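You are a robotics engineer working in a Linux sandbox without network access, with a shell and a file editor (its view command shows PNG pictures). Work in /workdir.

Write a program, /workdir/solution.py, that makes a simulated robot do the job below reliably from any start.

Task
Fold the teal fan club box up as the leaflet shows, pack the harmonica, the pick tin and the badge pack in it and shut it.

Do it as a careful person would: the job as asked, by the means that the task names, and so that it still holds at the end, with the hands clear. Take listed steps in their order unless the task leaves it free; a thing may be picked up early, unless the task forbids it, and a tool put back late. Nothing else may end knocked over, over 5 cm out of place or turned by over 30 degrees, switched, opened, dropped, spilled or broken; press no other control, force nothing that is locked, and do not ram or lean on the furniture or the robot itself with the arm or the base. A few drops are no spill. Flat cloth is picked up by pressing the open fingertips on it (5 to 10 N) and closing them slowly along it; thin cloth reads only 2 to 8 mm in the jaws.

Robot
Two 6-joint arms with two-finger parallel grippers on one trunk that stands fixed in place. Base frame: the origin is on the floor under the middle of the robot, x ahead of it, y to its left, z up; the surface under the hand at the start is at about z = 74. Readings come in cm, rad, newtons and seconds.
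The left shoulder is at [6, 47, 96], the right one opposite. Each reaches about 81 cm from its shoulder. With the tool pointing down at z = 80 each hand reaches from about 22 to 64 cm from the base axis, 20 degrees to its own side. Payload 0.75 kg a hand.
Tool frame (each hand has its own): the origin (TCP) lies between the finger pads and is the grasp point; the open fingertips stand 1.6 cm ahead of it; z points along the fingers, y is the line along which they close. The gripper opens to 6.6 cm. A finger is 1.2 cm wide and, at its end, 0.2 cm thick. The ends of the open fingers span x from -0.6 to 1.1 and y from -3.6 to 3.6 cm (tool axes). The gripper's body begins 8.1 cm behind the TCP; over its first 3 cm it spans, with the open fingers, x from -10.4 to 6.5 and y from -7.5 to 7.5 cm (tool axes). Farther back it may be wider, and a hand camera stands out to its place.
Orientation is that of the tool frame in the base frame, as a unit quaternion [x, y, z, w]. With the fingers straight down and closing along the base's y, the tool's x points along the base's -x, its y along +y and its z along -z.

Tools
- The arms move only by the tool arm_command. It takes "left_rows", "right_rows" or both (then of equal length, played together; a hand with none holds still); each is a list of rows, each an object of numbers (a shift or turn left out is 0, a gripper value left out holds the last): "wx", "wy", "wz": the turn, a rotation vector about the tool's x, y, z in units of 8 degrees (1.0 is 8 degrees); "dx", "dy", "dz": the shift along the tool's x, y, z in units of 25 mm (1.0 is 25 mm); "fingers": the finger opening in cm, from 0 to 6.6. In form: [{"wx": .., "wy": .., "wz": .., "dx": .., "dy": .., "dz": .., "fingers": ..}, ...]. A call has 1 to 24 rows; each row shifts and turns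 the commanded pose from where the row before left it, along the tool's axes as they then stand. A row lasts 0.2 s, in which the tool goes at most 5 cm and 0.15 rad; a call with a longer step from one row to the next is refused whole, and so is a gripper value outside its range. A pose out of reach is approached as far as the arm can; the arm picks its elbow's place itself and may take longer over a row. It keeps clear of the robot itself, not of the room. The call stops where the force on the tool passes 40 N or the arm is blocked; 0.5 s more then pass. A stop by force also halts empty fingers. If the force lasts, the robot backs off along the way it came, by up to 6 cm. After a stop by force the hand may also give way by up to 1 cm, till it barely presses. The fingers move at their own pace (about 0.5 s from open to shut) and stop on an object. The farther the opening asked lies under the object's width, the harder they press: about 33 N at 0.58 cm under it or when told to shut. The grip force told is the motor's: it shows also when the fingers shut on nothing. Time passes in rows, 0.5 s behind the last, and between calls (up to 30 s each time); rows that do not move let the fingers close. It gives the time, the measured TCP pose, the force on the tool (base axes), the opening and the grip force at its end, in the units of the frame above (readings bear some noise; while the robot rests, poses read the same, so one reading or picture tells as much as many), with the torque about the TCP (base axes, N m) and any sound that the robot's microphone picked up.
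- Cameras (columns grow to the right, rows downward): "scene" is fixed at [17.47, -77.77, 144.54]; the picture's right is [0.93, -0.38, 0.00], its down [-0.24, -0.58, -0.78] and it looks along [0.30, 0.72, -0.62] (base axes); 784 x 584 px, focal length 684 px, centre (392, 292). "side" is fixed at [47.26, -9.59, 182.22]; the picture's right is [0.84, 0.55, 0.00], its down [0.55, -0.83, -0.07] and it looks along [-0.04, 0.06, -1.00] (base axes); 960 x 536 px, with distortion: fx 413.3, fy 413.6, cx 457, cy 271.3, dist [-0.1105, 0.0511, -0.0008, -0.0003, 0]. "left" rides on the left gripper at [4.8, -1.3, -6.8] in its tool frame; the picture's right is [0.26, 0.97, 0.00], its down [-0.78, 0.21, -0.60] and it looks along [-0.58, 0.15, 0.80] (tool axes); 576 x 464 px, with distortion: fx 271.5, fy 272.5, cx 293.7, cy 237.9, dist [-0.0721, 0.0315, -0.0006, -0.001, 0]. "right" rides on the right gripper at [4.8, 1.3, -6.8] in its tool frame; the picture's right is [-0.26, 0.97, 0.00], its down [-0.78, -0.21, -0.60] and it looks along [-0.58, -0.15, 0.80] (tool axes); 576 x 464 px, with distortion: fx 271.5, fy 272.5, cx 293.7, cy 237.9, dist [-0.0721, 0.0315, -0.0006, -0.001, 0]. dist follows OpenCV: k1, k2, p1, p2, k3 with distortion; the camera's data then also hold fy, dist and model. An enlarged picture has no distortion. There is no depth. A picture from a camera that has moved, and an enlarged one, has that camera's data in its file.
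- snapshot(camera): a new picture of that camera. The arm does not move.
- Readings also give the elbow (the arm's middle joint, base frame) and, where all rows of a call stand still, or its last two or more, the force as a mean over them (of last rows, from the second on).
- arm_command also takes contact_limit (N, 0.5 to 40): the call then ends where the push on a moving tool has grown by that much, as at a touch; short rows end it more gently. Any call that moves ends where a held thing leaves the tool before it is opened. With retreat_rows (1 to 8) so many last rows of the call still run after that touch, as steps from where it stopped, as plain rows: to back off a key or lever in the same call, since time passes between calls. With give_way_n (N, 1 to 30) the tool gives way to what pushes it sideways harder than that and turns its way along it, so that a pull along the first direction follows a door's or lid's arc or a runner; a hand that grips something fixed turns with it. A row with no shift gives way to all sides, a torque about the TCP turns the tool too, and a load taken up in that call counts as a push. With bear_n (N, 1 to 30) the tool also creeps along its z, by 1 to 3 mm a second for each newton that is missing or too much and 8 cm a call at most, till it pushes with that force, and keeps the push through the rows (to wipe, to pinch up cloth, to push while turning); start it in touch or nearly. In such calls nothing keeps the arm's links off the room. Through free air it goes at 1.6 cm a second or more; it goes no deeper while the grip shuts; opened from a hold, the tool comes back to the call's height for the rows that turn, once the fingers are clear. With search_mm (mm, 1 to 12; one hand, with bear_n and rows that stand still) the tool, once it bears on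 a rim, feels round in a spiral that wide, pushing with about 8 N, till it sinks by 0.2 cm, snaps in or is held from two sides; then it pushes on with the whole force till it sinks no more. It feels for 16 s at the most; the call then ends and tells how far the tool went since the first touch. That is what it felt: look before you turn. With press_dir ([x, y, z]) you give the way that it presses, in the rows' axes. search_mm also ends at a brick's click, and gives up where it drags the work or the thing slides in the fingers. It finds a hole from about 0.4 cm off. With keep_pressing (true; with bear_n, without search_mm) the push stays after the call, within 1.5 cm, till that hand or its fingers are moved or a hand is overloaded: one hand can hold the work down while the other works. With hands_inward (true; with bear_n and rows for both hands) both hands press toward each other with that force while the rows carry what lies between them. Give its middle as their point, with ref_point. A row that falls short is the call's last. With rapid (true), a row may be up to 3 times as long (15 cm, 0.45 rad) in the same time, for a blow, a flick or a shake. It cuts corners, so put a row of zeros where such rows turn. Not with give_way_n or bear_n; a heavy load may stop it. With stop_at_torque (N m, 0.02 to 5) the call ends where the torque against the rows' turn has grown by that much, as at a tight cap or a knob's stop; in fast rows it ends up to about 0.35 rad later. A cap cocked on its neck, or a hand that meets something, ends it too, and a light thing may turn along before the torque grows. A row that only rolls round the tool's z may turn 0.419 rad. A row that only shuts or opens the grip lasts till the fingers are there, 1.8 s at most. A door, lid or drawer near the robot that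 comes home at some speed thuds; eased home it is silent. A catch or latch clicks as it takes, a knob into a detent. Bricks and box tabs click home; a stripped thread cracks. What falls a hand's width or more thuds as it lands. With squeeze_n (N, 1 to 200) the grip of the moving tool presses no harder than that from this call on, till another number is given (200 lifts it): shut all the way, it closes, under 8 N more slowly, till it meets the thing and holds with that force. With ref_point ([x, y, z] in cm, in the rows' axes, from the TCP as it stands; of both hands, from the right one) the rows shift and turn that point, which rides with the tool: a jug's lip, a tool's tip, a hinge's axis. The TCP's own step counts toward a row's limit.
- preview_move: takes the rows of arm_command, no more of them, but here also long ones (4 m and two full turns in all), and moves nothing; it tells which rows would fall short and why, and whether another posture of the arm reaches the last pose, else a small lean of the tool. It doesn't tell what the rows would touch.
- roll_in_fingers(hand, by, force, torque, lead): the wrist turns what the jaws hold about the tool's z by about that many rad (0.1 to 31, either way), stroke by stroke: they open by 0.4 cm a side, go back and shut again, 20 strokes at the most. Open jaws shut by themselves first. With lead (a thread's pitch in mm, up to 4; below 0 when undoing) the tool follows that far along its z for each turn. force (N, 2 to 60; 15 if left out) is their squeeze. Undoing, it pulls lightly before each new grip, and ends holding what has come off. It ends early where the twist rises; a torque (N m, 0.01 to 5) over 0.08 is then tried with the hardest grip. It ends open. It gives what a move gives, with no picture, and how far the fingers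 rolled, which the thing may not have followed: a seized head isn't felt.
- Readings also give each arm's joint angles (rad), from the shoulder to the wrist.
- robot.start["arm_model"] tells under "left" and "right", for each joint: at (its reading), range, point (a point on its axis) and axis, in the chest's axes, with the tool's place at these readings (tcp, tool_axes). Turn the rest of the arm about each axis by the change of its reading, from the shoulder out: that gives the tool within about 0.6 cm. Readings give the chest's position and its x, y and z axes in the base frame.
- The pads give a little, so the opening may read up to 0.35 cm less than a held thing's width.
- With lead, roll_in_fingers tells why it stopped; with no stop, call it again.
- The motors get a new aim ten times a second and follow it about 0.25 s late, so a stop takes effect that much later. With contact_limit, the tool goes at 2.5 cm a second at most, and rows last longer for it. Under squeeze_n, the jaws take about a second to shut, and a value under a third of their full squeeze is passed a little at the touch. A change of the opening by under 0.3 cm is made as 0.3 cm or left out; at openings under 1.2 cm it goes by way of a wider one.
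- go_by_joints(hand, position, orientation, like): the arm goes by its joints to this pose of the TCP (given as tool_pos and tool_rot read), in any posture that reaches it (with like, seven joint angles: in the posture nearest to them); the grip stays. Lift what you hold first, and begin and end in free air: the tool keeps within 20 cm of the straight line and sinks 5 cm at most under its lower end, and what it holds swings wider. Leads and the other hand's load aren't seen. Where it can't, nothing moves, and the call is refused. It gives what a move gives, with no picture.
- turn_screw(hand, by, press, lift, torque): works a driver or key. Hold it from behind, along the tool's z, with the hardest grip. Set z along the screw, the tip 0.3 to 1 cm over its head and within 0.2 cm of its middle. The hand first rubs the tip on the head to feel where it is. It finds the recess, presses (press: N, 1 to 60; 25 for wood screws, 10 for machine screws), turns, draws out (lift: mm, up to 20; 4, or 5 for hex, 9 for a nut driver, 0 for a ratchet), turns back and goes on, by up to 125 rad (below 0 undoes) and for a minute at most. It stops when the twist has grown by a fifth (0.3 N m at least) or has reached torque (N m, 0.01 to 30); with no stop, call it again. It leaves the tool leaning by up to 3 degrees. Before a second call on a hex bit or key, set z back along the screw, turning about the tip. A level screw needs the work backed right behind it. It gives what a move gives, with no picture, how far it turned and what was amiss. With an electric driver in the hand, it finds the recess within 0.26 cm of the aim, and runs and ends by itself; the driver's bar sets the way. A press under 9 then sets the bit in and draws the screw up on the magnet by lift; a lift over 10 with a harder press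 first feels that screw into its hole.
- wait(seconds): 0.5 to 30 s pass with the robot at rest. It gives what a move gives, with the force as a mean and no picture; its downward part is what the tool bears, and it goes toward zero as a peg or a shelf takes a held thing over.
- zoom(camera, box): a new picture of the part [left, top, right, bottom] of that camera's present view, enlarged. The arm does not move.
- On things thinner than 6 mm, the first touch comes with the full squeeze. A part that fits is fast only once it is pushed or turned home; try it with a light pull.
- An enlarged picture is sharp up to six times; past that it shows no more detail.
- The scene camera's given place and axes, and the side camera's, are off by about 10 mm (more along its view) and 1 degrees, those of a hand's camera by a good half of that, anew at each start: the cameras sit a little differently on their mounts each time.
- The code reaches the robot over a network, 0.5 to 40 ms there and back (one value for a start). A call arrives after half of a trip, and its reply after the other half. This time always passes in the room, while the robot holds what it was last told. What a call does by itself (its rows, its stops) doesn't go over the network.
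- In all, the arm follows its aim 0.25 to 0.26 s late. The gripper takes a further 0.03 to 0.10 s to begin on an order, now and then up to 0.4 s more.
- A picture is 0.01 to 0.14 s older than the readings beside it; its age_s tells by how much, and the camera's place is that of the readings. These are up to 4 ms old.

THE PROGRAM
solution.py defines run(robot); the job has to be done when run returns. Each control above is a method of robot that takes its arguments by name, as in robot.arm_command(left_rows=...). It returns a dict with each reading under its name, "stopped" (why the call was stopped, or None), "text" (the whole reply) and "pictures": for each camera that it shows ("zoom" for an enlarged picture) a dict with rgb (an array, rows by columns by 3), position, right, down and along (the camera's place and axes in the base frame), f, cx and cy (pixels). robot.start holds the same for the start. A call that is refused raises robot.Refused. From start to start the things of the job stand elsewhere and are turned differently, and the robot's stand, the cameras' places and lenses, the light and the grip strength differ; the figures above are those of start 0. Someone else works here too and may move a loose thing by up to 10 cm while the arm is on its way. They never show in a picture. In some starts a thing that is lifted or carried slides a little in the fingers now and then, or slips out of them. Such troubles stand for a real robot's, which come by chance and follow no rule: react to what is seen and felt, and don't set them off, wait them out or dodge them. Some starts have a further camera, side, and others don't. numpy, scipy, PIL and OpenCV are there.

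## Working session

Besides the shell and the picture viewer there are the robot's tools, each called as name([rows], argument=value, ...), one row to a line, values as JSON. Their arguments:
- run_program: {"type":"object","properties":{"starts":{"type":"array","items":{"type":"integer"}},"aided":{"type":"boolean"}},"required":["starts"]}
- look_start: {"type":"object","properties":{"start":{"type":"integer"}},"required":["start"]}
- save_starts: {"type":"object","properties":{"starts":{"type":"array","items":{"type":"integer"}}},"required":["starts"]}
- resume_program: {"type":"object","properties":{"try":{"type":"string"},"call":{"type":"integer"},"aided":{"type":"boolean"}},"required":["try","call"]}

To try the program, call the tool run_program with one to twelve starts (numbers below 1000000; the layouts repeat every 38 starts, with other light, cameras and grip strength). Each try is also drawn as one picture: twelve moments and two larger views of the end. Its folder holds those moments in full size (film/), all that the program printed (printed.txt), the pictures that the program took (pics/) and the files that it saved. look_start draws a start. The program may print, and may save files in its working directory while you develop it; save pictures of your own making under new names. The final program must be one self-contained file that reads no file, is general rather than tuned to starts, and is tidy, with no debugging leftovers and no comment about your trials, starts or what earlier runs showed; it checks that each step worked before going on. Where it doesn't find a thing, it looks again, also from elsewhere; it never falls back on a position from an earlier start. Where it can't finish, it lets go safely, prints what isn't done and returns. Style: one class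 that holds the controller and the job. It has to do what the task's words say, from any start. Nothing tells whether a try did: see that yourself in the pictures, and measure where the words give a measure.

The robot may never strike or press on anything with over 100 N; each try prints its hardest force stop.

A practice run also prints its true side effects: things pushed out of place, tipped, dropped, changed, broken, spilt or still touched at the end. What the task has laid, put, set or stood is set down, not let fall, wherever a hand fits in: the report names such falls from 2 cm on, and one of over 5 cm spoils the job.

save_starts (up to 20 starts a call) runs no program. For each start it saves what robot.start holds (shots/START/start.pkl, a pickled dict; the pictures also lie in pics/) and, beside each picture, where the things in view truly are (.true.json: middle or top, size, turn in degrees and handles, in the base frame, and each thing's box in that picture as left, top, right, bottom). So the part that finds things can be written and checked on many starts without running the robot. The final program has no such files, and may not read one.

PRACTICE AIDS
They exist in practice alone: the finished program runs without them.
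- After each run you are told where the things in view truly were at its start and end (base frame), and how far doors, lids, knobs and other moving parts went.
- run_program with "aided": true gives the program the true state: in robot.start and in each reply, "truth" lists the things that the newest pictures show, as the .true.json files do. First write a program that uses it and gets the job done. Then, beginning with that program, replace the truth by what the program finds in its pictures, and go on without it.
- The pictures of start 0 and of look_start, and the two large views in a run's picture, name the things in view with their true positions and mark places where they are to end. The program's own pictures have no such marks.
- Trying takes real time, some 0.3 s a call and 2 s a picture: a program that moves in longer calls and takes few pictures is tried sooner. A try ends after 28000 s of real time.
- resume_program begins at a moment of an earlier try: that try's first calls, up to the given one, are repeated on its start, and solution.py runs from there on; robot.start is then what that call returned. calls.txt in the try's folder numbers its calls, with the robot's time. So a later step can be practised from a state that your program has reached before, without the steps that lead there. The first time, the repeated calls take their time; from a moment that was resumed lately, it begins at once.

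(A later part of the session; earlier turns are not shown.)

run_program(starts=[28,29,30,31,32,33,34,35,36,37])

```text
start 28: the program ran to its end; ended at 1548 s after 877 calls; force stops 3, the hardest at 40 N; side effects: none; picture: runs/079_start28/film.png
truly, at the start (base frame, cm): teal fan club box middle [33.6, -19.4, 74.1], turned -160.0 degrees; harmonica middle [30.6, 12.8, 75.8], turned -27.0 degrees; teal fan club box inside top [33.7, -19.6, 74.3], turned -160.0 degrees; pick tin middle [34.2, 20.0, 75.8], turned -27.0 degrees; badge pack middle [38.5, 28.4, 75.9], turned -27.0 degrees; teal fan club box front wall middle [29.8, -8.9, 74.1], turned to -0.0 degrees (shut 90.0, open 0.0); teal fan club box wall top middle [28.8, -6.2, 74.1], turned to -0.0 degrees (shut 90.0, open 0.0); teal fan club box left side middle [43.6, -15.8, 74.1], turned to -0.0 degrees (shut 90.0, open 0.0); teal fan club box inner wall middle [27.9, -3.6, 74.1], turned to 0.0 degrees (shut 90.0, open 0.0); teal fan club box left front ear middle [39.8, -5.2, 74.1], turned to -0.0 degrees (shut 90.0, open 0.0); teal fan club box right side middle [23.6, -23.1, 74.1], turned to -0.0 degrees (shut 90.0, open 0.0); teal fan club box right front ear middle [19.8, -12.5, 74.1], turned to -0.0 degrees (shut 90.0, open 0.0); teal fan club box back wall middle [37.4, -29.9, 74.1], turned to -0.0 degrees (shut 90.0, open 0.0); picking board middle [34.9, 21.3, 74.4], turned -27.0 degrees; teal fan club box left back ear middle [47.4, -26.2, 74.1], turned to 0.0 degrees (shut 90.0, open 0.0); teal fan club box right back ear middle [27.4, -33.5, 74.1], turned to 0.0 degrees (shut 90.0, open 0.0)
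truly, at the end (base frame, cm): teal fan club box middle [35.4, -9.5, 74.1], turned 180.0 degrees; harmonica middle [35.6, -14.7, 75.2], turned 179.0 degrees; teal fan club box inside top [35.4, -9.7, 74.3], turned 180.0 degrees; pick tin middle [32.4, -7.8, 75.2], turned 91.0 degrees; badge pack middle [38.8, -7.3, 75.3], turned 90.0 degrees; teal fan club box right back ear middle [30.0, -17.8, 76.7], turned to 89.4 degrees (shut 90.0, open 0.0); teal fan club box back wall middle [35.4, -18.3, 76.7], turned to 87.3 degrees (shut 90.0, open 0.0); picking board middle [34.9, 21.3, 74.4], turned -27.0 degrees; teal fan club box left back ear middle [40.8, -17.9, 76.7], turned to 89.4 degrees (shut 90.0, open 0.0); teal fan club box lid middle [35.4, -10.2, 79.4], turned to 90.8 degrees (shut 90.0, open 0.0); teal fan club box right lid wing middle [27.7, -9.8, 77.5], turned to 89.7 degrees (shut 90.0, open 0.0); teal fan club box right side middle [27.3, -9.5, 76.7], turned to 89.4 degrees (shut 90.0, open 0.0); teal fan club box left lid wing middle [43.1, -9.9, 77.5], turned to 90.4 degrees (shut 90.0, open 0.0); teal fan club box left side middle [43.6, -9.5, 76.7], turned to 89.4 degrees (shut 90.0, open 0.0); teal fan club box wall top middle [35.5, -1.2, 79.2], turned to 90.4 degrees (shut 90.0, open 0.0); teal fan club box lid flap middle [35.5, -2.0, 77.6], turned to 88.5 degrees (shut 90.0, open 0.0)
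truly, parts that move: teal fan club box front wall turns from 90 (shut) to 0 (open) degrees: -0 at the start, -3.3 to 94.6 on the way, 89.4 at the end; teal fan club box wall top turns from 90 (shut) to 0 (open) degrees: -0 at the start, -5.1 to 93.9 on the way, 90.4 at the end; teal fan club box left side turns from 90 (shut) to 0 (open) degrees: -0 at the start, -0 to 144.4 on the way, 89.4 at the end; teal fan club box inner wall turns from 90 (shut) to 0 (open) degrees: 0 at the start, -0.3 to 123.9 on the way, 88.8 at the end; teal fan club box left front ear turns from 90 (shut) to 0 (open) degrees: -0 at the start, -22.7 to 142 on the way, 89.6 at the end; teal fan club box right side turns from 90 (shut) to 0 (open) degrees: -0 at the start, -0 to 142.7 on the way, 89.4 at the end; teal fan club box right front ear turns from 90 (shut) to 0 (open) degrees: -0 at the start, -18.1 to 136.3 on the way, 89.6 at the end; teal fan club box back wall turns from 90 (shut) to 0 (open) degrees: -0 at the start, -0.6 to 90.5 on the way, 87.3 at the end

start 29: the program ran to its end; ended at 1662 s after 982 calls; force stops 0; side effects: none; picture: runs/079_start29/film.png
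truly, at the start (base frame, cm): teal fan club box middle [46.7, -24.7, 74.1], turned -157.0 degrees; harmonica middle [60.4, 24.2, 75.8], turned 174.0 degrees; teal fan club box inside top [46.7, -24.9, 74.3], turned -157.0 degrees; pick tin middle [59.6, 16.2, 75.8], turned 174.0 degrees; badge pack middle [58.7, 6.8, 75.9], turned 174.0 degrees; teal fan club box right front ear middle [32.5, -18.5, 74.1], turned to -0.0 degrees (shut 90.0, open 0.0); teal fan club box inner wall middle [40.1, -9.2, 74.1], turned to 0.0 degrees (shut 90.0, open 0.0); teal fan club box wall top middle [41.2, -11.8, 74.1], turned to -0.0 degrees (shut 90.0, open 0.0); teal fan club box front wall middle [42.3, -14.4, 74.1], turned to -0.0 degrees (shut 90.0, open 0.0); teal fan club box right side middle [36.8, -28.9, 74.1], turned to -0.0 degrees (shut 90.0, open 0.0); teal fan club box left front ear middle [52.1, -10.2, 74.1], turned to -0.0 degrees (shut 90.0, open 0.0); teal fan club box left side middle [56.5, -20.5, 74.1], turned to -0.0 degrees (shut 90.0, open 0.0); teal fan club box right back ear middle [41.2, -39.1, 74.1], turned to 0.0 degrees (shut 90.0, open 0.0); teal fan club box back wall middle [51.0, -35.0, 74.1], turned to -0.0 degrees (shut 90.0, open 0.0); picking board middle [59.5, 14.7, 74.4], turned 174.0 degrees
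truly, at the end (base frame, cm): teal fan club box middle [35.4, -10.0, 74.1], turned 179.0 degrees; harmonica middle [34.7, -14.9, 75.2], turned 179.0 degrees; teal fan club box inside top [35.4, -10.1, 74.3], turned 179.0 degrees; pick tin middle [32.4, -8.1, 75.2], turned 90.0 degrees; badge pack middle [58.7, 6.8, 75.9], turned 174.0 degrees; teal fan club box lid flap middle [35.1, -34.3, 90.0], turned to 59.7 degrees (shut 90.0, open 0.0); teal fan club box right lid wing middle [27.6, -27.6, 84.1], turned to 93.0 degrees (shut 90.0, open 0.0); teal fan club box lid middle [35.2, -28.8, 82.5], turned to 9.6 degrees (shut 90.0, open 0.0); teal fan club box left lid wing middle [42.9, -27.8, 84.1], turned to 88.5 degrees (shut 90.0, open 0.0); teal fan club box right back ear middle [29.9, -18.5, 76.7], turned to 84.2 degrees (shut 90.0, open 0.0); teal fan club box back wall middle [35.3, -20.7, 75.5], turned to 33.3 degrees (shut 90.0, open 0.0); teal fan club box left back ear middle [40.7, -18.6, 76.7], turned to 84.2 degrees (shut 90.0, open 0.0); teal fan club box right side middle [27.2, -9.9, 76.7], turned to 89.2 degrees (shut 90.0, open 0.0); teal fan club box left side middle [43.5, -10.0, 76.7], turned to 89.2 degrees (shut 90.0, open 0.0); teal fan club box wall top middle [35.4, -1.6, 79.2], turned to 90.0 degrees (shut 90.0, open 0.0); teal fan club box right front ear middle [30.2, -1.6, 76.7], turned to 89.6 degrees (shut 90.0, open 0.0)
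truly, parts that move: teal fan club box right front ear turns from 90 (shut) to 0 (open) degrees: -0 at the start, -17.7 to 138.3 on the way, 89.6 at the end; teal fan club box inner wall turns from 90 (shut) to 0 (open) degrees: 0 at the start, -0.1 to 123.6 on the way, 89.2 at the end; teal fan club box wall top turns from 90 (shut) to 0 (open) degrees: -0 at the start, -3.6 to 94.1 on the way, 90 at the end; teal fan club box front wall turns from 90 (shut) to 0 (open) degrees: -0 at the start, -2.8 to 94.6 on the way, 89.4 at the end; teal fan club box right side turns from 90 (shut) to 0 (open) degrees: -0 at the start, -0 to 142.5 on the way, 89.2 at the end; teal fan club box left front ear turns from 90 (shut) to 0 (open) degrees: -0 at the start, -16.6 to 141.7 on the way, 89.6 at the end; teal fan club box left side turns from 90 (shut) to 0 (open) degrees: -0 at the start, -0 to 142.1 on the way, 89.2 at the end; teal fan club box right back ear turns from 90 (shut) to 0 (open) degrees: 0 at the start, -17.7 to 138.5 on the way, 84.2 at the end
pack the badge pack: the badge pack was not found
pack the badge pack: the badge pack was not found
pack the badge pack: the badge pack was not found
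pack the badge pack: the badge pack was not found
pack the badge pack: the badge pack was not found
Not done: pack the badge pack; shut the lid

start 30: the program ran to its end; ended at 1500 s after 885 calls; force stops 1, the hardest at 40 N; side effects: none; picture: runs/079_start30/film.png
truly, at the start (base frame, cm): teal fan club box middle [30.2, -8.5, 74.2], turned -153.0 degrees; harmonica middle [44.0, 38.3, 75.8], turned 168.0 degrees; teal fan club box inside top [30.2, -8.7, 74.3], turned -153.0 degrees; pick tin middle [42.3, 30.4, 75.8], turned 168.0 degrees; badge pack middle [40.4, 21.1, 75.9], turned 168.0 degrees; teal fan club box left side middle [39.7, -3.7, 74.2], turned to -0.0 degrees (shut 90.0, open 0.0); teal fan club box left front ear middle [34.6, 6.3, 74.2], turned to -0.0 degrees (shut 90.0, open 0.0); teal fan club box front wall middle [25.2, 1.5, 74.2], turned to -0.0 degrees (shut 90.0, open 0.0); teal fan club box left back ear middle [44.7, -13.7, 74.2], turned to -0.0 degrees (shut 90.0, open 0.0); teal fan club box wall top middle [23.9, 4.0, 74.2], turned to -0.0 degrees (shut 90.0, open 0.0); teal fan club box back wall middle [35.2, -18.5, 74.2], turned to -0.1 degrees (shut 90.0, open 0.0); teal fan club box inner wall middle [22.6, 6.5, 74.2], turned to 0.0 degrees (shut 90.0, open 0.0); teal fan club box right side middle [20.6, -13.3, 74.2], turned to -0.0 degrees (shut 90.0, open 0.0); picking board middle [42.0, 29.0, 74.4], turned 168.0 degrees; teal fan club box right front ear middle [15.6, -3.2, 74.2], turned to -0.0 degrees (shut 90.0, open 0.0); teal fan club box right back ear middle [25.6, -23.2, 74.2], turned to -0.0 degrees (shut 90.0, open 0.0)
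truly, at the end (base frame, cm): teal fan club box middle [35.1, -8.9, 74.1], turned 179.0 degrees; harmonica middle [34.9, -14.1, 75.2], turned 174.0 degrees; teal fan club box inside top [35.1, -9.1, 74.3], turned 179.0 degrees; pick tin middle [31.7, -7.3, 75.2], turned 93.0 degrees; badge pack middle [38.3, -7.0, 75.3], turned 89.0 degrees; teal fan club box right back ear middle [29.6, -17.2, 76.7], turned to 89.4 degrees (shut 90.0, open 0.0); teal fan club box back wall middle [34.9, -17.7, 76.7], turned to 87.3 degrees (shut 90.0, open 0.0); teal fan club box left back ear middle [40.3, -17.3, 76.7], turned to 89.4 degrees (shut 90.0, open 0.0); picking board middle [42.0, 29.0, 74.4], turned 168.0 degrees; teal fan club box lid middle [35.0, -9.7, 79.5], turned to 90.3 degrees (shut 90.0, open 0.0); teal fan club box right lid wing middle [27.4, -9.2, 77.6], turned to 90.5 degrees (shut 90.0, open 0.0); teal fan club box right side middle [26.9, -8.8, 76.7], turned to 89.2 degrees (shut 90.0, open 0.0); teal fan club box left lid wing middle [42.8, -9.3, 77.6], turned to 89.7 degrees (shut 90.0, open 0.0); teal fan club box left side middle [43.2, -9.0, 76.7], turned to 89.2 degrees (shut 90.0, open 0.0); teal fan club box wall top middle [35.2, -0.6, 79.2], turned to 89.0 degrees (shut 90.0, open 0.0); teal fan club box lid flap middle [35.1, -1.4, 77.8], turned to 88.9 degrees (shut 90.0, open 0.0)
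truly, parts that move: teal fan club box left side turns from 90 (shut) to 0 (open) degrees: -0 at the start, -0 to 143.1 on the way, 89.2 at the end; teal fan club box left front ear turns from 90 (shut) to 0 (open) degrees: -0 at the start, -19.1 to 141.6 on the way, 89.6 at the end; teal fan club box front wall turns from 90 (shut) to 0 (open) degrees: -0 at the start, -0.7 to 95.4 on the way, 89.4 at the end; teal fan club box left back ear turns from 90 (shut) to 0 (open) degrees: -0 at the start, -19.1 to 137.4 on the way, 89.4 at the end; teal fan club box wall top turns from 90 (shut) to 0 (open) degrees: -0 at the start, -2.4 to 94.1 on the way, 89 at the end; teal fan club box back wall turns from 90 (shut) to 0 (open) degrees: -0.1 at the start, -1.5 to 90.5 on the way, 87.3 at the end; teal fan club box inner wall turns from 90 (shut) to 0 (open) degrees: 0 at the start, -0.1 to 123.4 on the way, 90.2 at the end; teal fan club box right side turns from 90 (shut) to 0 (open) degrees: -0 at the start, -0 to 140.7 on the way, 89.2 at the end
pack the harmonica: the left hand was stopped

start 31: the program ran to its end; ended at 1494 s after 880 calls; force stops 4, the hardest at 48 N; side effects: none; picture: runs/079_start31/film.png
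truly, at the start (base frame, cm): teal fan club box middle [34.4, -14.6, 74.1], turned -174.0 degrees; harmonica middle [46.4, 13.4, 75.8], turned 38.0 degrees; teal fan club box inside top [34.4, -14.8, 74.3], turned -174.0 degrees; pick tin middle [41.5, 19.8, 75.8], turned 38.0 degrees; badge pack middle [35.7, 27.3, 75.9], turned 38.0 degrees; teal fan club box right side middle [23.8, -15.7, 74.1], turned to 0.0 degrees (shut 90.0, open 0.0); teal fan club box front wall middle [33.2, -3.5, 74.1], turned to -0.0 degrees (shut 90.0, open 0.0); teal fan club box wall top middle [33.0, -0.7, 74.1], turned to -0.0 degrees (shut 90.0, open 0.0); teal fan club box right front ear middle [22.6, -4.5, 74.1], turned to -0.0 degrees (shut 90.0, open 0.0); teal fan club box left side middle [45.0, -13.5, 74.1], turned to -0.0 degrees (shut 90.0, open 0.0); teal fan club box back wall middle [35.6, -25.7, 74.1], turned to -0.0 degrees (shut 90.0, open 0.0); teal fan club box inner wall middle [32.7, 2.1, 74.1], turned to 0.0 degrees (shut 90.0, open 0.0); picking board middle [40.6, 21.0, 74.4], turned 38.0 degrees; teal fan club box left front ear middle [43.8, -2.3, 74.1], turned to -0.0 degrees (shut 90.0, open 0.0); teal fan club box right back ear middle [25.0, -26.8, 74.1], turned to 0.0 degrees (shut 90.0, open 0.0); teal fan club box left back ear middle [46.2, -24.5, 74.1], turned to 0.0 degrees (shut 90.0, open 0.0)
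truly, at the end (base frame, cm): teal fan club box middle [34.9, -10.0, 74.1], turned 179.0 degrees; harmonica middle [34.3, -15.1, 75.2], turned -1.0 degrees; teal fan club box inside top [34.9, -10.1, 74.3], turned 179.0 degrees; pick tin middle [32.0, -8.2, 75.2], turned -88.0 degrees; badge pack middle [38.5, -8.0, 75.3], turned 88.0 degrees; teal fan club box right back ear middle [29.4, -18.2, 76.7], turned to 89.4 degrees (shut 90.0, open 0.0); teal fan club box back wall middle [34.7, -18.7, 76.7], turned to 87.1 degrees (shut 90.0, open 0.0); teal fan club box left back ear middle [40.1, -18.4, 76.7], turned to 89.4 degrees (shut 90.0, open 0.0); picking board middle [40.6, 20.9, 74.4], turned 38.0 degrees; teal fan club box lid middle [34.9, -10.7, 79.8], turned to 88.1 degrees (shut 90.0, open 0.0); teal fan club box right lid wing middle [27.3, -10.1, 77.9], turned to 93.1 degrees (shut 90.0, open 0.0); teal fan club box right side middle [26.8, -9.8, 76.7], turned to 89.1 degrees (shut 90.0, open 0.0); teal fan club box left lid wing middle [42.5, -10.4, 77.9], turned to 93.0 degrees (shut 90.0, open 0.0); teal fan club box left side middle [43.1, -10.1, 76.7], turned to 89.1 degrees (shut 90.0, open 0.0); teal fan club box lid flap middle [35.1, -2.5, 78.5], turned to 90.2 degrees (shut 90.0, open 0.0); teal fan club box wall top middle [35.1, -1.6, 79.2], turned to 87.9 degrees (shut 90.0, open 0.0)
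truly, parts that move: teal fan club box right side turns from 90 (shut) to 0 (open) degrees: 0 at the start, 0 to 141.1 on the way, 89.1 at the end; teal fan club box front wall turns from 90 (shut) to 0 (open) degrees: -0 at the start, -1.4 to 95.9 on the way, 89.4 at the end; teal fan club box wall top turns from 90 (shut) to 0 (open) degrees: -0 at the start, -3.3 to 93.9 on the way, 87.9 at the end; teal fan club box right front ear turns from 90 (shut) to 0 (open) degrees: -0 at the start, -13.5 to 137.8 on the way, 89.6 at the end; teal fan club box left side turns from 90 (shut) to 0 (open) degrees: -0 at the start, -0 to 146.2 on the way, 89.1 at the end; teal fan club box back wall turns from 90 (shut) to 0 (open) degrees: -0 at the start, -1 to 90.5 on the way, 87.1 at the end; teal fan club box inner wall turns from 90 (shut) to 0 (open) degrees: 0 at the start, 0 to 124.4 on the way, 91.2 at the end; teal fan club box left front ear turns from 90 (shut) to 0 (open) degrees: -0 at the start, -27.5 to 140.8 on the way, 89.6 at the end

start 32: the program ran to its end; ended at 1521 s after 886 calls; force stops 1, the hardest at 41 N; side effects: none; picture: runs/079_start32/film.png
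truly, at the start (base frame, cm): teal fan club box middle [43.4, -14.6, 74.1], turned 175.0 degrees; harmonica middle [61.9, 29.6, 75.8], turned 119.0 degrees; teal fan club box inside top [43.4, -14.8, 74.3], turned 175.0 degrees; pick tin middle [54.9, 25.7, 75.8], turned 119.0 degrees; badge pack middle [46.6, 21.0, 75.9], turned 119.0 degrees; teal fan club box right side middle [32.8, -13.7, 74.1], turned to -0.0 degrees (shut 90.0, open 0.0); teal fan club box right front ear middle [33.8, -2.5, 74.1], turned to -0.0 degrees (shut 90.0, open 0.0); teal fan club box front wall middle [44.4, -3.5, 74.1], turned to -0.0 degrees (shut 90.0, open 0.0); teal fan club box right back ear middle [31.8, -24.8, 74.1], turned to 0.0 degrees (shut 90.0, open 0.0); teal fan club box wall top middle [44.6, -0.7, 74.1], turned to -0.0 degrees (shut 90.0, open 0.0); teal fan club box back wall middle [42.4, -25.8, 74.1], turned to -0.0 degrees (shut 90.0, open 0.0); teal fan club box inner wall middle [44.9, 2.1, 74.1], turned to 0.0 degrees (shut 90.0, open 0.0); teal fan club box left side middle [54.0, -15.6, 74.1], turned to -0.0 degrees (shut 90.0, open 0.0); teal fan club box left front ear middle [55.0, -4.4, 74.1], turned to -0.0 degrees (shut 90.0, open 0.0); teal fan club box right lid wing middle [31.8, -35.9, 74.1], turned to 0.0 degrees (shut 90.0, open 0.0); teal fan club box left back ear middle [53.0, -26.7, 74.1], turned to 0.0 degrees (shut 90.0, open 0.0)
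truly, at the end (base frame, cm): teal fan club box middle [35.9, -9.8, 74.1], turned 178.0 degrees; harmonica middle [35.4, -14.5, 75.2], turned 177.0 degrees; teal fan club box inside top [35.8, -10.0, 74.3], turned 178.0 degrees; pick tin middle [32.7, -8.4, 75.2], turned 92.0 degrees; badge pack middle [39.2, -7.7, 75.3], turned 89.0 degrees; teal fan club box right back ear middle [30.2, -18.0, 76.7], turned to 89.4 degrees (shut 90.0, open 0.0); teal fan club box back wall middle [35.6, -18.6, 76.7], turned to 87.4 degrees (shut 90.0, open 0.0); teal fan club box left back ear middle [41.0, -18.3, 76.7], turned to 89.4 degrees (shut 90.0, open 0.0); teal fan club box lid middle [35.8, -10.5, 79.2], turned to 92.0 degrees (shut 90.0, open 0.0); teal fan club box right lid wing middle [28.1, -9.9, 77.3], turned to 88.4 degrees (shut 90.0, open 0.0); teal fan club box right side middle [27.7, -9.6, 76.7], turned to 89.5 degrees (shut 90.0, open 0.0); teal fan club box left lid wing middle [43.5, -10.4, 77.3], turned to 90.0 degrees (shut 90.0, open 0.0); teal fan club box left side middle [44.0, -10.0, 76.7], turned to 89.4 degrees (shut 90.0, open 0.0); picking board middle [53.6, 25.0, 74.4], turned 120.0 degrees; teal fan club box wall top middle [36.1, -1.5, 79.1], turned to 90.9 degrees (shut 90.0, open 0.0); teal fan club box lid flap middle [36.1, -2.3, 77.3], turned to 87.6 degrees (shut 90.0, open 0.0)
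truly, parts that move: teal fan club box right side turns from 90 (shut) to 0 (open) degrees: -0 at the start, -0 to 140.3 on the way, 89.5 at the end; teal fan club box right front ear turns from 90 (shut) to 0 (open) degrees: -0 at the start, -12 to 136.5 on the way, 89.6 at the end; teal fan club box front wall turns from 90 (shut) to 0 (open) degrees: -0 at the start, -1 to 93.4 on the way, 89.4 at the end; teal fan club box right back ear turns from 90 (shut) to 0 (open) degrees: 0 at the start, -12 to 141.6 on the way, 89.4 at the end; teal fan club box wall top turns from 90 (shut) to 0 (open) degrees: -0 at the start, -2.8 to 94.1 on the way, 90.9 at the end; teal fan club box back wall turns from 90 (shut) to 0 (open) degrees: -0 at the start, -1.1 to 90.5 on the way, 87.4 at the end; teal fan club box inner wall turns from 90 (shut) to 0 (open) degrees: 0 at the start, -0.2 to 126.1 on the way, 88.3 at the end; teal fan club box left side turns from 90 (shut) to 0 (open) degrees: -0 at the start, -0 to 140.4 on the way, 89.4 at the end

start 33: the program ran to its end; ended at 1426 s after 851 calls; force stops 5, the hardest at 46 N; side effects: none; picture: runs/079_start33/film.png
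truly, at the start (base frame, cm): teal fan club box middle [46.7, -17.3, 74.1], turned 157.0 degrees; harmonica middle [49.5, 12.1, 75.8], turned -23.0 degrees; teal fan club box inside top [46.6, -17.5, 74.3], turned 157.0 degrees; pick tin middle [52.6, 19.5, 75.8], turned -23.0 degrees; badge pack middle [56.2, 28.3, 75.9], turned -23.0 degrees; teal fan club box right side middle [36.9, -13.2, 74.1], turned to -0.0 degrees (shut 90.0, open 0.0); teal fan club box right front ear middle [41.2, -2.8, 74.1], turned to -0.0 degrees (shut 90.0, open 0.0); teal fan club box right back ear middle [32.6, -23.5, 74.1], turned to 0.0 degrees (shut 90.0, open 0.0); teal fan club box front wall middle [51.0, -7.0, 74.1], turned to -0.0 degrees (shut 90.0, open 0.0); teal fan club box wall top middle [52.1, -4.4, 74.1], turned to -0.0 degrees (shut 90.0, open 0.0); teal fan club box back wall middle [42.4, -27.6, 74.1], turned to -0.0 degrees (shut 90.0, open 0.0); teal fan club box inner wall middle [53.2, -1.8, 74.1], turned to 0.0 degrees (shut 90.0, open 0.0); teal fan club box right lid wing middle [29.2, -34.0, 74.1], turned to 0.0 degrees (shut 90.0, open 0.0); teal fan club box left side middle [56.5, -21.5, 74.1], turned to -0.0 degrees (shut 90.0, open 0.0); teal fan club box left front ear middle [60.9, -11.1, 74.1], turned to -0.0 degrees (shut 90.0, open 0.0); teal fan club box lid middle [38.2, -37.5, 74.1], turned to 0.0 degrees (shut 90.0, open 0.0)
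truly, at the end (base frame, cm): teal fan club box middle [35.5, -10.3, 74.1], turned 178.0 degrees; harmonica middle [34.7, -15.1, 75.2], turned -2.0 degrees; teal fan club box inside top [35.5, -10.4, 74.3], turned 178.0 degrees; pick tin middle [32.7, -8.4, 75.2], turned -90.0 degrees; badge pack middle [39.3, -8.3, 75.3], turned -90.0 degrees; teal fan club box right back ear middle [29.8, -18.4, 76.7], turned to 89.4 degrees (shut 90.0, open 0.0); teal fan club box back wall middle [35.2, -19.0, 76.7], turned to 87.4 degrees (shut 90.0, open 0.0); teal fan club box left back ear middle [40.6, -18.8, 76.7], turned to 89.4 degrees (shut 90.0, open 0.0); teal fan club box lid middle [35.5, -11.0, 79.2], turned to 92.0 degrees (shut 90.0, open 0.0); teal fan club box right lid wing middle [27.9, -10.3, 77.3], turned to 92.4 degrees (shut 90.0, open 0.0); teal fan club box right side middle [27.3, -9.9, 76.7], turned to 89.3 degrees (shut 90.0, open 0.0); teal fan club box left lid wing middle [43.2, -10.9, 77.3], turned to 90.3 degrees (shut 90.0, open 0.0); teal fan club box left side middle [43.7, -10.6, 76.7], turned to 89.3 degrees (shut 90.0, open 0.0); picking board middle [53.1, 20.9, 74.4], turned -23.0 degrees; teal fan club box wall top middle [35.8, -1.9, 79.2], turned to 89.3 degrees (shut 90.0, open 0.0); teal fan club box lid flap middle [35.8, -2.7, 77.3], turned to 87.6 degrees (shut 90.0, open 0.0)
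truly, parts that move: teal fan club box right side turns from 90 (shut) to 0 (open) degrees: -0 at the start, -0 to 142.7 on the way, 89.3 at the end; teal fan club box right front ear turns from 90 (shut) to 0 (open) degrees: -0 at the start, -18.2 to 135.3 on the way, 89.6 at the end; teal fan club box right back ear turns from 90 (shut) to 0 (open) degrees: 0 at the start, -18.2 to 131.4 on the way, 89.4 at the end; teal fan club box front wall turns from 90 (shut) to 0 (open) degrees: -0 at the start, -0.6 to 93.4 on the way, 89.4 at the end; teal fan club box wall top turns from 90 (shut) to 0 (open) degrees: -0 at the start, -2.3 to 94.5 on the way, 89.3 at the end; teal fan club box back wall turns from 90 (shut) to 0 (open) degrees: -0 at the start, -1.8 to 90.5 on the way, 87.4 at the end; teal fan club box inner wall turns from 90 (shut) to 0 (open) degrees: 0 at the start, -0.1 to 123.6 on the way, 89.9 at the end; teal fan club box right lid wing turns from 90 (shut) to 0 (open) degrees: 0 at the start, 0 to 155.9 on the way, 92.4 at the end

start 34: the program ran to its end; ended at 1452 s after 896 calls; force stops 1, the hardest at 44 N; side effects: none; picture: runs/079_start34/film.png
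truly, at the start (base frame, cm): teal fan club box middle [46.3, -14.4, 74.1], turned -169.0 degrees; harmonica middle [54.4, 25.7, 75.8], turned -105.0 degrees; teal fan club box inside top [46.4, -14.6, 74.3], turned -169.0 degrees; pick tin middle [62.2, 23.6, 75.8], turned -105.0 degrees; badge pack middle [71.3, 21.1, 75.9], turned -105.0 degrees; teal fan club box right side middle [35.9, -16.5, 74.1], turned to -0.0 degrees (shut 90.0, open 0.0); teal fan club box right front ear middle [33.7, -5.5, 74.1], turned to -0.0 degrees (shut 90.0, open 0.0); teal fan club box front wall middle [44.1, -3.4, 74.1], turned to -0.0 degrees (shut 90.0, open 0.0); teal fan club box wall top middle [43.6, -0.6, 74.1], turned to -0.0 degrees (shut 90.0, open 0.0); teal fan club box right back ear middle [38.1, -27.4, 74.1], turned to 0.0 degrees (shut 90.0, open 0.0); teal fan club box inner wall middle [43.0, 2.1, 74.1], turned to 0.0 degrees (shut 90.0, open 0.0); teal fan club box back wall middle [48.5, -25.4, 74.1], turned to -0.0 degrees (shut 90.0, open 0.0); teal fan club box left side middle [56.8, -12.3, 74.1], turned to -0.0 degrees (shut 90.0, open 0.0); teal fan club box left front ear middle [54.6, -1.3, 74.1], turned to -0.0 degrees (shut 90.0, open 0.0); teal fan club box right lid wing middle [41.2, -38.0, 74.1], turned to 0.0 degrees (shut 90.0, open 0.0); teal fan club box left back ear middle [58.9, -23.2, 74.1], turned to 0.0 degrees (shut 90.0, open 0.0)
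truly, at the end (base frame, cm): teal fan club box middle [34.7, -10.2, 74.1], turned -179.0 degrees; harmonica middle [34.1, -15.0, 75.2], turned 1.0 degrees; teal fan club box inside top [34.7, -10.3, 74.3], turned -179.0 degrees; pick tin middle [32.0, -8.4, 75.2], turned -89.0 degrees; badge pack middle [71.3, 21.0, 75.9], turned -105.0 degrees; teal fan club box lid flap middle [35.1, -34.9, 89.6], turned to 61.2 degrees (shut 90.0, open 0.0); teal fan club box right lid wing middle [27.2, -28.2, 84.0], turned to 87.8 degrees (shut 90.0, open 0.0); teal fan club box lid middle [35.0, -29.1, 82.3], turned to 6.1 degrees (shut 90.0, open 0.0); teal fan club box left lid wing middle [42.7, -28.0, 84.0], turned to 90.3 degrees (shut 90.0, open 0.0); teal fan club box right back ear middle [29.4, -18.8, 76.7], turned to 84.5 degrees (shut 90.0, open 0.0); teal fan club box back wall middle [34.9, -20.9, 75.6], turned to 34.6 degrees (shut 90.0, open 0.0); teal fan club box left back ear middle [40.2, -18.7, 76.7], turned to 84.5 degrees (shut 90.0, open 0.0); teal fan club box right side middle [26.5, -10.3, 76.7], turned to 89.3 degrees (shut 90.0, open 0.0); teal fan club box left side middle [42.9, -10.0, 76.7], turned to 89.3 degrees (shut 90.0, open 0.0); teal fan club box wall top middle [34.6, -1.8, 79.1], turned to 90.9 degrees (shut 90.0, open 0.0); teal fan club box right front ear middle [29.3, -1.9, 76.7], turned to 89.6 degrees (shut 90.0, open 0.0)
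truly, parts that move: teal fan club box right side turns from 90 (shut) to 0 (open) degrees: -0 at the start, -0 to 141.9 on the way, 89.3 at the end; teal fan club box right front ear turns from 90 (shut) to 0 (open) degrees: -0 at the start, -15.7 to 139.1 on the way, 89.6 at the end; teal fan club box front wall turns from 90 (shut) to 0 (open) degrees: -0 at the start, -0.3 to 94.5 on the way, 89.4 at the end; teal fan club box wall top turns from 90 (shut) to 0 (open) degrees: -0 at the start, -1.9 to 94.2 on the way, 90.9 at the end; teal fan club box right back ear turns from 90 (shut) to 0 (open) degrees: 0 at the start, -15.6 to 139.8 on the way, 84.5 at the end; teal fan club box inner wall turns from 90 (shut) to 0 (open) degrees: 0 at the start, -0.1 to 126.5 on the way, 88.3 at the end; teal fan club box back wall turns from 90 (shut) to 0 (open) degrees: -0 at the start, -1.3 to 81.2 on the way, 34.6 at the end; teal fan club box left side turns from 90 (shut) to 0 (open) degrees: -0 at the start, -0 to 142.5 on the way, 89.3 at the end
pack the pick tin: the fingers did not get down beside the pick tin
pack the badge pack: the badge pack is out of reach
pack the badge pack: the badge pack is out of reach
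pack the badge pack: the badge pack is out of reach
pack the badge pack: the badge pack is out of reach
pack the badge pack: the badge pack is out of reach
Not done: pack the badge pack; shut the lid

start 35: the program ran to its end; ended at 1515 s after 862 calls; force stops 2, the hardest at 50 N; side effects: none; picture: runs/079_start35/film.png
truly, at the start (base frame, cm): teal fan club box middle [44.9, -11.3, 74.1], turned 162.0 degrees; harmonica middle [34.4, 23.4, 75.8], turned 9.0 degrees; teal fan club box inside top [44.9, -11.5, 74.3], turned 162.0 degrees; pick tin middle [33.1, 31.3, 75.8], turned 9.0 degrees; badge pack middle [31.5, 40.7, 75.9], turned 9.0 degrees; teal fan club box right side middle [34.8, -8.0, 74.1], turned to -0.0 degrees (shut 90.0, open 0.0); teal fan club box right back ear middle [31.3, -18.6, 74.1], turned to 0.0 degrees (shut 90.0, open 0.0); teal fan club box right front ear middle [38.3, 2.7, 74.1], turned to -0.0 degrees (shut 90.0, open 0.0); teal fan club box back wall middle [41.4, -22.0, 74.1], turned to -0.0 degrees (shut 90.0, open 0.0); teal fan club box front wall middle [48.4, -0.7, 74.1], turned to -0.0 degrees (shut 90.0, open 0.0); picking board middle [32.8, 32.8, 74.4], turned 9.0 degrees; teal fan club box wall top middle [49.3, 2.0, 74.1], turned to -0.0 degrees (shut 90.0, open 0.0); teal fan club box inner wall middle [50.2, 4.6, 74.1], turned to 0.0 degrees (shut 90.0, open 0.0); teal fan club box right lid wing middle [28.8, -29.4, 74.1], turned to 0.0 degrees (shut 90.0, open 0.0); teal fan club box left side middle [55.0, -14.7, 74.1], turned to -0.0 degrees (shut 90.0, open 0.0); teal fan club box lid middle [38.1, -32.1, 74.1], turned to 0.0 degrees (shut 90.0, open 0.0)
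truly, at the end (base frame, cm): teal fan club box middle [34.9, -9.6, 74.1], turned 179.0 degrees; harmonica middle [34.4, -14.8, 75.2], turned 179.0 degrees; teal fan club box inside top [34.9, -9.8, 74.3], turned 179.0 degrees; pick tin middle [31.9, -7.6, 75.2], turned 91.0 degrees; badge pack middle [38.3, -7.4, 75.3], turned 89.0 degrees; picking board middle [32.9, 32.8, 74.4], turned 9.0 degrees; teal fan club box right back ear middle [29.4, -17.9, 76.7], turned to 89.5 degrees (shut 90.0, open 0.0); teal fan club box back wall middle [34.8, -18.3, 76.7], turned to 88.6 degrees (shut 90.0, open 0.0); teal fan club box left back ear middle [40.2, -18.0, 76.7], turned to 89.5 degrees (shut 90.0, open 0.0); teal fan club box lid middle [34.9, -10.2, 79.2], turned to 91.3 degrees (shut 90.0, open 0.0); teal fan club box right lid wing middle [27.2, -9.8, 77.2], turned to 90.9 degrees (shut 90.0, open 0.0); teal fan club box right side middle [26.7, -9.5, 76.7], turned to 89.2 degrees (shut 90.0, open 0.0); teal fan club box left lid wing middle [42.7, -10.0, 77.2], turned to 87.8 degrees (shut 90.0, open 0.0); teal fan club box left side middle [43.1, -9.7, 76.7], turned to 89.2 degrees (shut 90.0, open 0.0); teal fan club box wall top middle [35.0, -1.2, 79.2], turned to 89.1 degrees (shut 90.0, open 0.0); teal fan club box lid flap middle [35.0, -2.0, 77.1], turned to 88.6 degrees (shut 90.0, open 0.0)
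truly, parts that move: teal fan club box right side turns from 90 (shut) to 0 (open) degrees: -0 at the start, -0 to 143.7 on the way, 89.2 at the end; teal fan club box right back ear turns from 90 (shut) to 0 (open) degrees: 0 at the start, -20.8 to 136.7 on the way, 89.5 at the end; teal fan club box right front ear turns from 90 (shut) to 0 (open) degrees: -0 at the start, -20.9 to 137.9 on the way, 89.6 at the end; teal fan club box back wall turns from 90 (shut) to 0 (open) degrees: -0 at the start, -1.2 to 90.5 on the way, 88.6 at the end; teal fan club box front wall turns from 90 (shut) to 0 (open) degrees: -0 at the start, -2 to 94.3 on the way, 89.4 at the end; teal fan club box wall top turns from 90 (shut) to 0 (open) degrees: -0 at the start, -4.2 to 94 on the way, 89.1 at the end; teal fan club box inner wall turns from 90 (shut) to 0 (open) degrees: 0 at the start, -0.1 to 123.4 on the way, 90.1 at the end; teal fan club box right lid wing turns from 90 (shut) to 0 (open) degrees: 0 at the start, 0 to 153.1 on the way, 90.9 at the end

start 36: the program ran to its end; ended at 1514 s after 877 calls; force stops 1, the hardest at 40 N; side effects: none; picture: runs/079_start36/film.png
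truly, at the start (base frame, cm): teal fan club box middle [35.1, -15.6, 74.1], turned 154.0 degrees; harmonica middle [31.4, 25.8, 75.8], turned -110.0 degrees; teal fan club box inside top [35.0, -15.8, 74.3], turned 154.0 degrees; pick tin middle [39.0, 23.1, 75.8], turned -110.0 degrees; badge pack middle [47.9, 19.8, 75.9], turned -110.0 degrees; picking board middle [40.4, 22.6, 74.4], turned -110.0 degrees; teal fan club box right side middle [25.5, -11.0, 74.1], turned to -0.0 degrees (shut 90.0, open 0.0); teal fan club box right front ear middle [30.4, -0.9, 74.1], turned to -0.0 degrees (shut 90.0, open 0.0); teal fan club box front wall middle [40.0, -5.6, 74.1], turned to -0.0 degrees (shut 90.0, open 0.0); teal fan club box wall top middle [41.2, -3.0, 74.1], turned to -0.0 degrees (shut 90.0, open 0.0); teal fan club box right back ear middle [20.6, -21.0, 74.1], turned to 0.0 degrees (shut 90.0, open 0.0); teal fan club box inner wall middle [42.4, -0.5, 74.1], turned to -0.0 degrees (shut 90.0, open 0.0); teal fan club box back wall middle [30.2, -25.7, 74.1], turned to -0.0 degrees (shut 90.0, open 0.0); teal fan club box left side middle [44.7, -20.3, 74.1], turned to -0.0 degrees (shut 90.0, open 0.0); teal fan club box left front ear middle [49.6, -10.2, 74.1], turned to -0.0 degrees (shut 90.0, open 0.0); teal fan club box left back ear middle [39.8, -30.3, 74.1], turned to 0.0 degrees (shut 90.0, open 0.0)
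truly, at the end (base frame, cm): teal fan club box middle [35.7, -9.8, 74.1], turned 179.0 degrees; harmonica middle [34.9, -15.0, 75.2], turned 178.0 degrees; teal fan club box inside top [35.7, -9.9, 74.3], turned 179.0 degrees; pick tin middle [32.5, -7.6, 75.2], turned -88.0 degrees; badge pack middle [39.0, -7.4, 75.3], turned -92.0 degrees; teal fan club box right back ear middle [30.1, -18.0, 76.7], turned to 89.4 degrees (shut 90.0, open 0.0); teal fan club box back wall middle [35.5, -18.5, 76.7], turned to 87.3 degrees (shut 90.0, open 0.0); picking board middle [40.4, 22.5, 74.4], turned -110.0 degrees; teal fan club box left back ear middle [40.8, -18.3, 76.7], turned to 89.4 degrees (shut 90.0, open 0.0); teal fan club box lid middle [35.7, -10.5, 79.5], turned to 90.3 degrees (shut 90.0, open 0.0); teal fan club box right lid wing middle [27.9, -9.9, 77.6], turned to 89.1 degrees (shut 90.0, open 0.0); teal fan club box right side middle [27.5, -9.6, 76.7], turned to 89.2 degrees (shut 90.0, open 0.0); teal fan club box left lid wing middle [43.3, -10.3, 77.6], turned to 91.4 degrees (shut 90.0, open 0.0); teal fan club box left side middle [43.9, -10.0, 76.7], turned to 89.2 degrees (shut 90.0, open 0.0); teal fan club box wall top middle [35.9, -1.4, 79.2], turned to 89.2 degrees (shut 90.0, open 0.0); teal fan club box lid flap middle [35.9, -2.3, 77.8], turned to 88.9 degrees (shut 90.0, open 0.0)
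truly, parts that move: teal fan club box right side turns from 90 (shut) to 0 (open) degrees: -0 at the start, -0 to 144.4 on the way, 89.2 at the end; teal fan club box right front ear turns from 90 (shut) to 0 (open) degrees: -0 at the start, -22.9 to 136.9 on the way, 89.6 at the end; teal fan club box front wall turns from 90 (shut) to 0 (open) degrees: -0 at the start, -1.2 to 94.7 on the way, 89.4 at the end; teal fan club box wall top turns from 90 (shut) to 0 (open) degrees: -0 at the start, -3 to 94 on the way, 89.2 at the end; teal fan club box right back ear turns from 90 (shut) to 0 (open) degrees: 0 at the start, -22.8 to 135.2 on the way, 89.4 at the end; teal fan club box inner wall turns from 90 (shut) to 0 (open) degrees: -0 at the start, -0 to 122.7 on the way, 89.9 at the end; teal fan club box back wall turns from 90 (shut) to 0 (open) degrees: -0 at the start, -1.6 to 90.5 on the way, 87.3 at the end; teal fan club box left side turns from 90 (shut) to 0 (open) degrees: -0 at the start, -0 to 142.3 on the way, 89.2 at the end

start 37: the program ran to its end; ended at 1506 s after 889 calls; force stops 6, the hardest at 51 N; side effects: none; picture: runs/079_start37/film.png
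truly, at the start (base frame, cm): teal fan club box middle [45.4, -16.7, 74.1], turned 153.0 degrees; harmonica middle [66.7, 18.0, 75.8], turned 91.0 degrees; teal fan club box inside top [45.3, -16.8, 74.3], turned 153.0 degrees; pick tin middle [58.7, 17.8, 75.8], turned 91.0 degrees; badge pack middle [49.2, 17.6, 75.9], turned 91.0 degrees; teal fan club box right side middle [35.9, -11.8, 74.1], turned to -0.0 degrees (shut 90.0, open 0.0); teal fan club box right back ear middle [30.9, -21.7, 74.1], turned to 0.0 degrees (shut 90.0, open 0.0); teal fan club box right front ear middle [41.0, -1.8, 74.1], turned to -0.0 degrees (shut 90.0, open 0.0); teal fan club box back wall middle [40.3, -26.6, 74.1], turned to -0.0 degrees (shut 90.0, open 0.0); teal fan club box front wall middle [50.5, -6.7, 74.1], turned to -0.0 degrees (shut 90.0, open 0.0); teal fan club box wall top middle [51.8, -4.2, 74.1], turned to -0.0 degrees (shut 90.0, open 0.0); teal fan club box right lid wing middle [26.7, -32.0, 74.1], turned to 0.0 degrees (shut 90.0, open 0.0); teal fan club box inner wall middle [53.1, -1.7, 74.1], turned to -0.0 degrees (shut 90.0, open 0.0); teal fan club box left side middle [54.9, -21.6, 74.1], turned to -0.0 degrees (shut 90.0, open 0.0); teal fan club box lid middle [35.5, -36.1, 74.1], turned to 0.0 degrees (shut 90.0, open 0.0); teal fan club box left back ear middle [49.8, -31.5, 74.1], turned to 0.0 degrees (shut 90.0, open 0.0)
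truly, at the end (base frame, cm): teal fan club box middle [35.5, -10.4, 74.1], turned 179.0 degrees; harmonica middle [69.2, 17.7, 75.8], turned 88.0 degrees; teal fan club box inside top [35.4, -10.5, 74.3], turned 179.0 degrees; pick tin middle [58.7, 17.8, 75.8], turned 91.0 degrees; badge pack middle [49.2, 17.6, 75.9], turned 91.0 degrees; teal fan club box lid flap middle [35.2, -34.4, 90.3], turned to 60.0 degrees (shut 90.0, open 0.0); teal fan club box right lid wing middle [27.6, -27.8, 84.2], turned to 91.6 degrees (shut 90.0, open 0.0); teal fan club box lid middle [35.2, -29.0, 82.6], turned to 10.4 degrees (shut 90.0, open 0.0); teal fan club box left lid wing middle [42.9, -28.0, 84.2], turned to 91.3 degrees (shut 90.0, open 0.0); teal fan club box right back ear middle [30.0, -18.9, 76.7], turned to 84.2 degrees (shut 90.0, open 0.0); teal fan club box back wall middle [35.3, -21.1, 75.6], turned to 33.9 degrees (shut 90.0, open 0.0); teal fan club box left back ear middle [40.7, -19.0, 76.7], turned to 84.5 degrees (shut 90.0, open 0.0); teal fan club box right side middle [27.3, -10.3, 76.7], turned to 89.1 degrees (shut 90.0, open 0.0); teal fan club box left side middle [43.6, -10.5, 76.7], turned to 89.2 degrees (shut 90.0, open 0.0); teal fan club box wall top middle [35.6, -2.0, 79.2], turned to 89.4 degrees (shut 90.0, open 0.0); teal fan club box inner wall middle [35.5, -2.4, 76.7], turned to 89.8 degrees (shut 90.0, open 0.0)
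truly, parts that move: teal fan club box right side turns from 90 (shut) to 0 (open) degrees: -0 at the start, -0 to 142.4 on the way, 89.1 at the end; teal fan club box right back ear turns from 90 (shut) to 0 (open) degrees: 0 at the start, -17.4 to 138 on the way, 84.2 at the end; teal fan club box right front ear turns from 90 (shut) to 0 (open) degrees: -0 at the start, -17.4 to 135 on the way, 89.6 at the end; teal fan club box back wall turns from 90 (shut) to 0 (open) degrees: -0 at the start, -1.3 to 77.4 on the way, 33.9 at the end; teal fan club box front wall turns from 90 (shut) to 0 (open) degrees: -0 at the start, -1.6 to 93 on the way, 89.4 at the end; teal fan club box wall top turns from 90 (shut) to 0 (open) degrees: -0 at the start, -3.6 to 94 on the way, 89.4 at the end; teal fan club box right lid wing turns from 90 (shut) to 0 (open) degrees: 0 at the start, 0 to 154.3 on the way, 91.6 at the end; teal fan club box inner wall turns from 90 (shut) to 0 (open) degrees: -0 at the start, -0 to 124.2 on the way, 89.8 at the end
pack the harmonica: the harmonica was not gripped
pack the harmonica: the harmonica is out of reach
pack the harmonica: the harmonica is out of reach
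pack the harmonica: the harmonica is out of reach
pack the harmonica: the harmonica is out of reach
Not done: pack the harmonica; pack the pick tin; pack the badge pack; shut the lid
```

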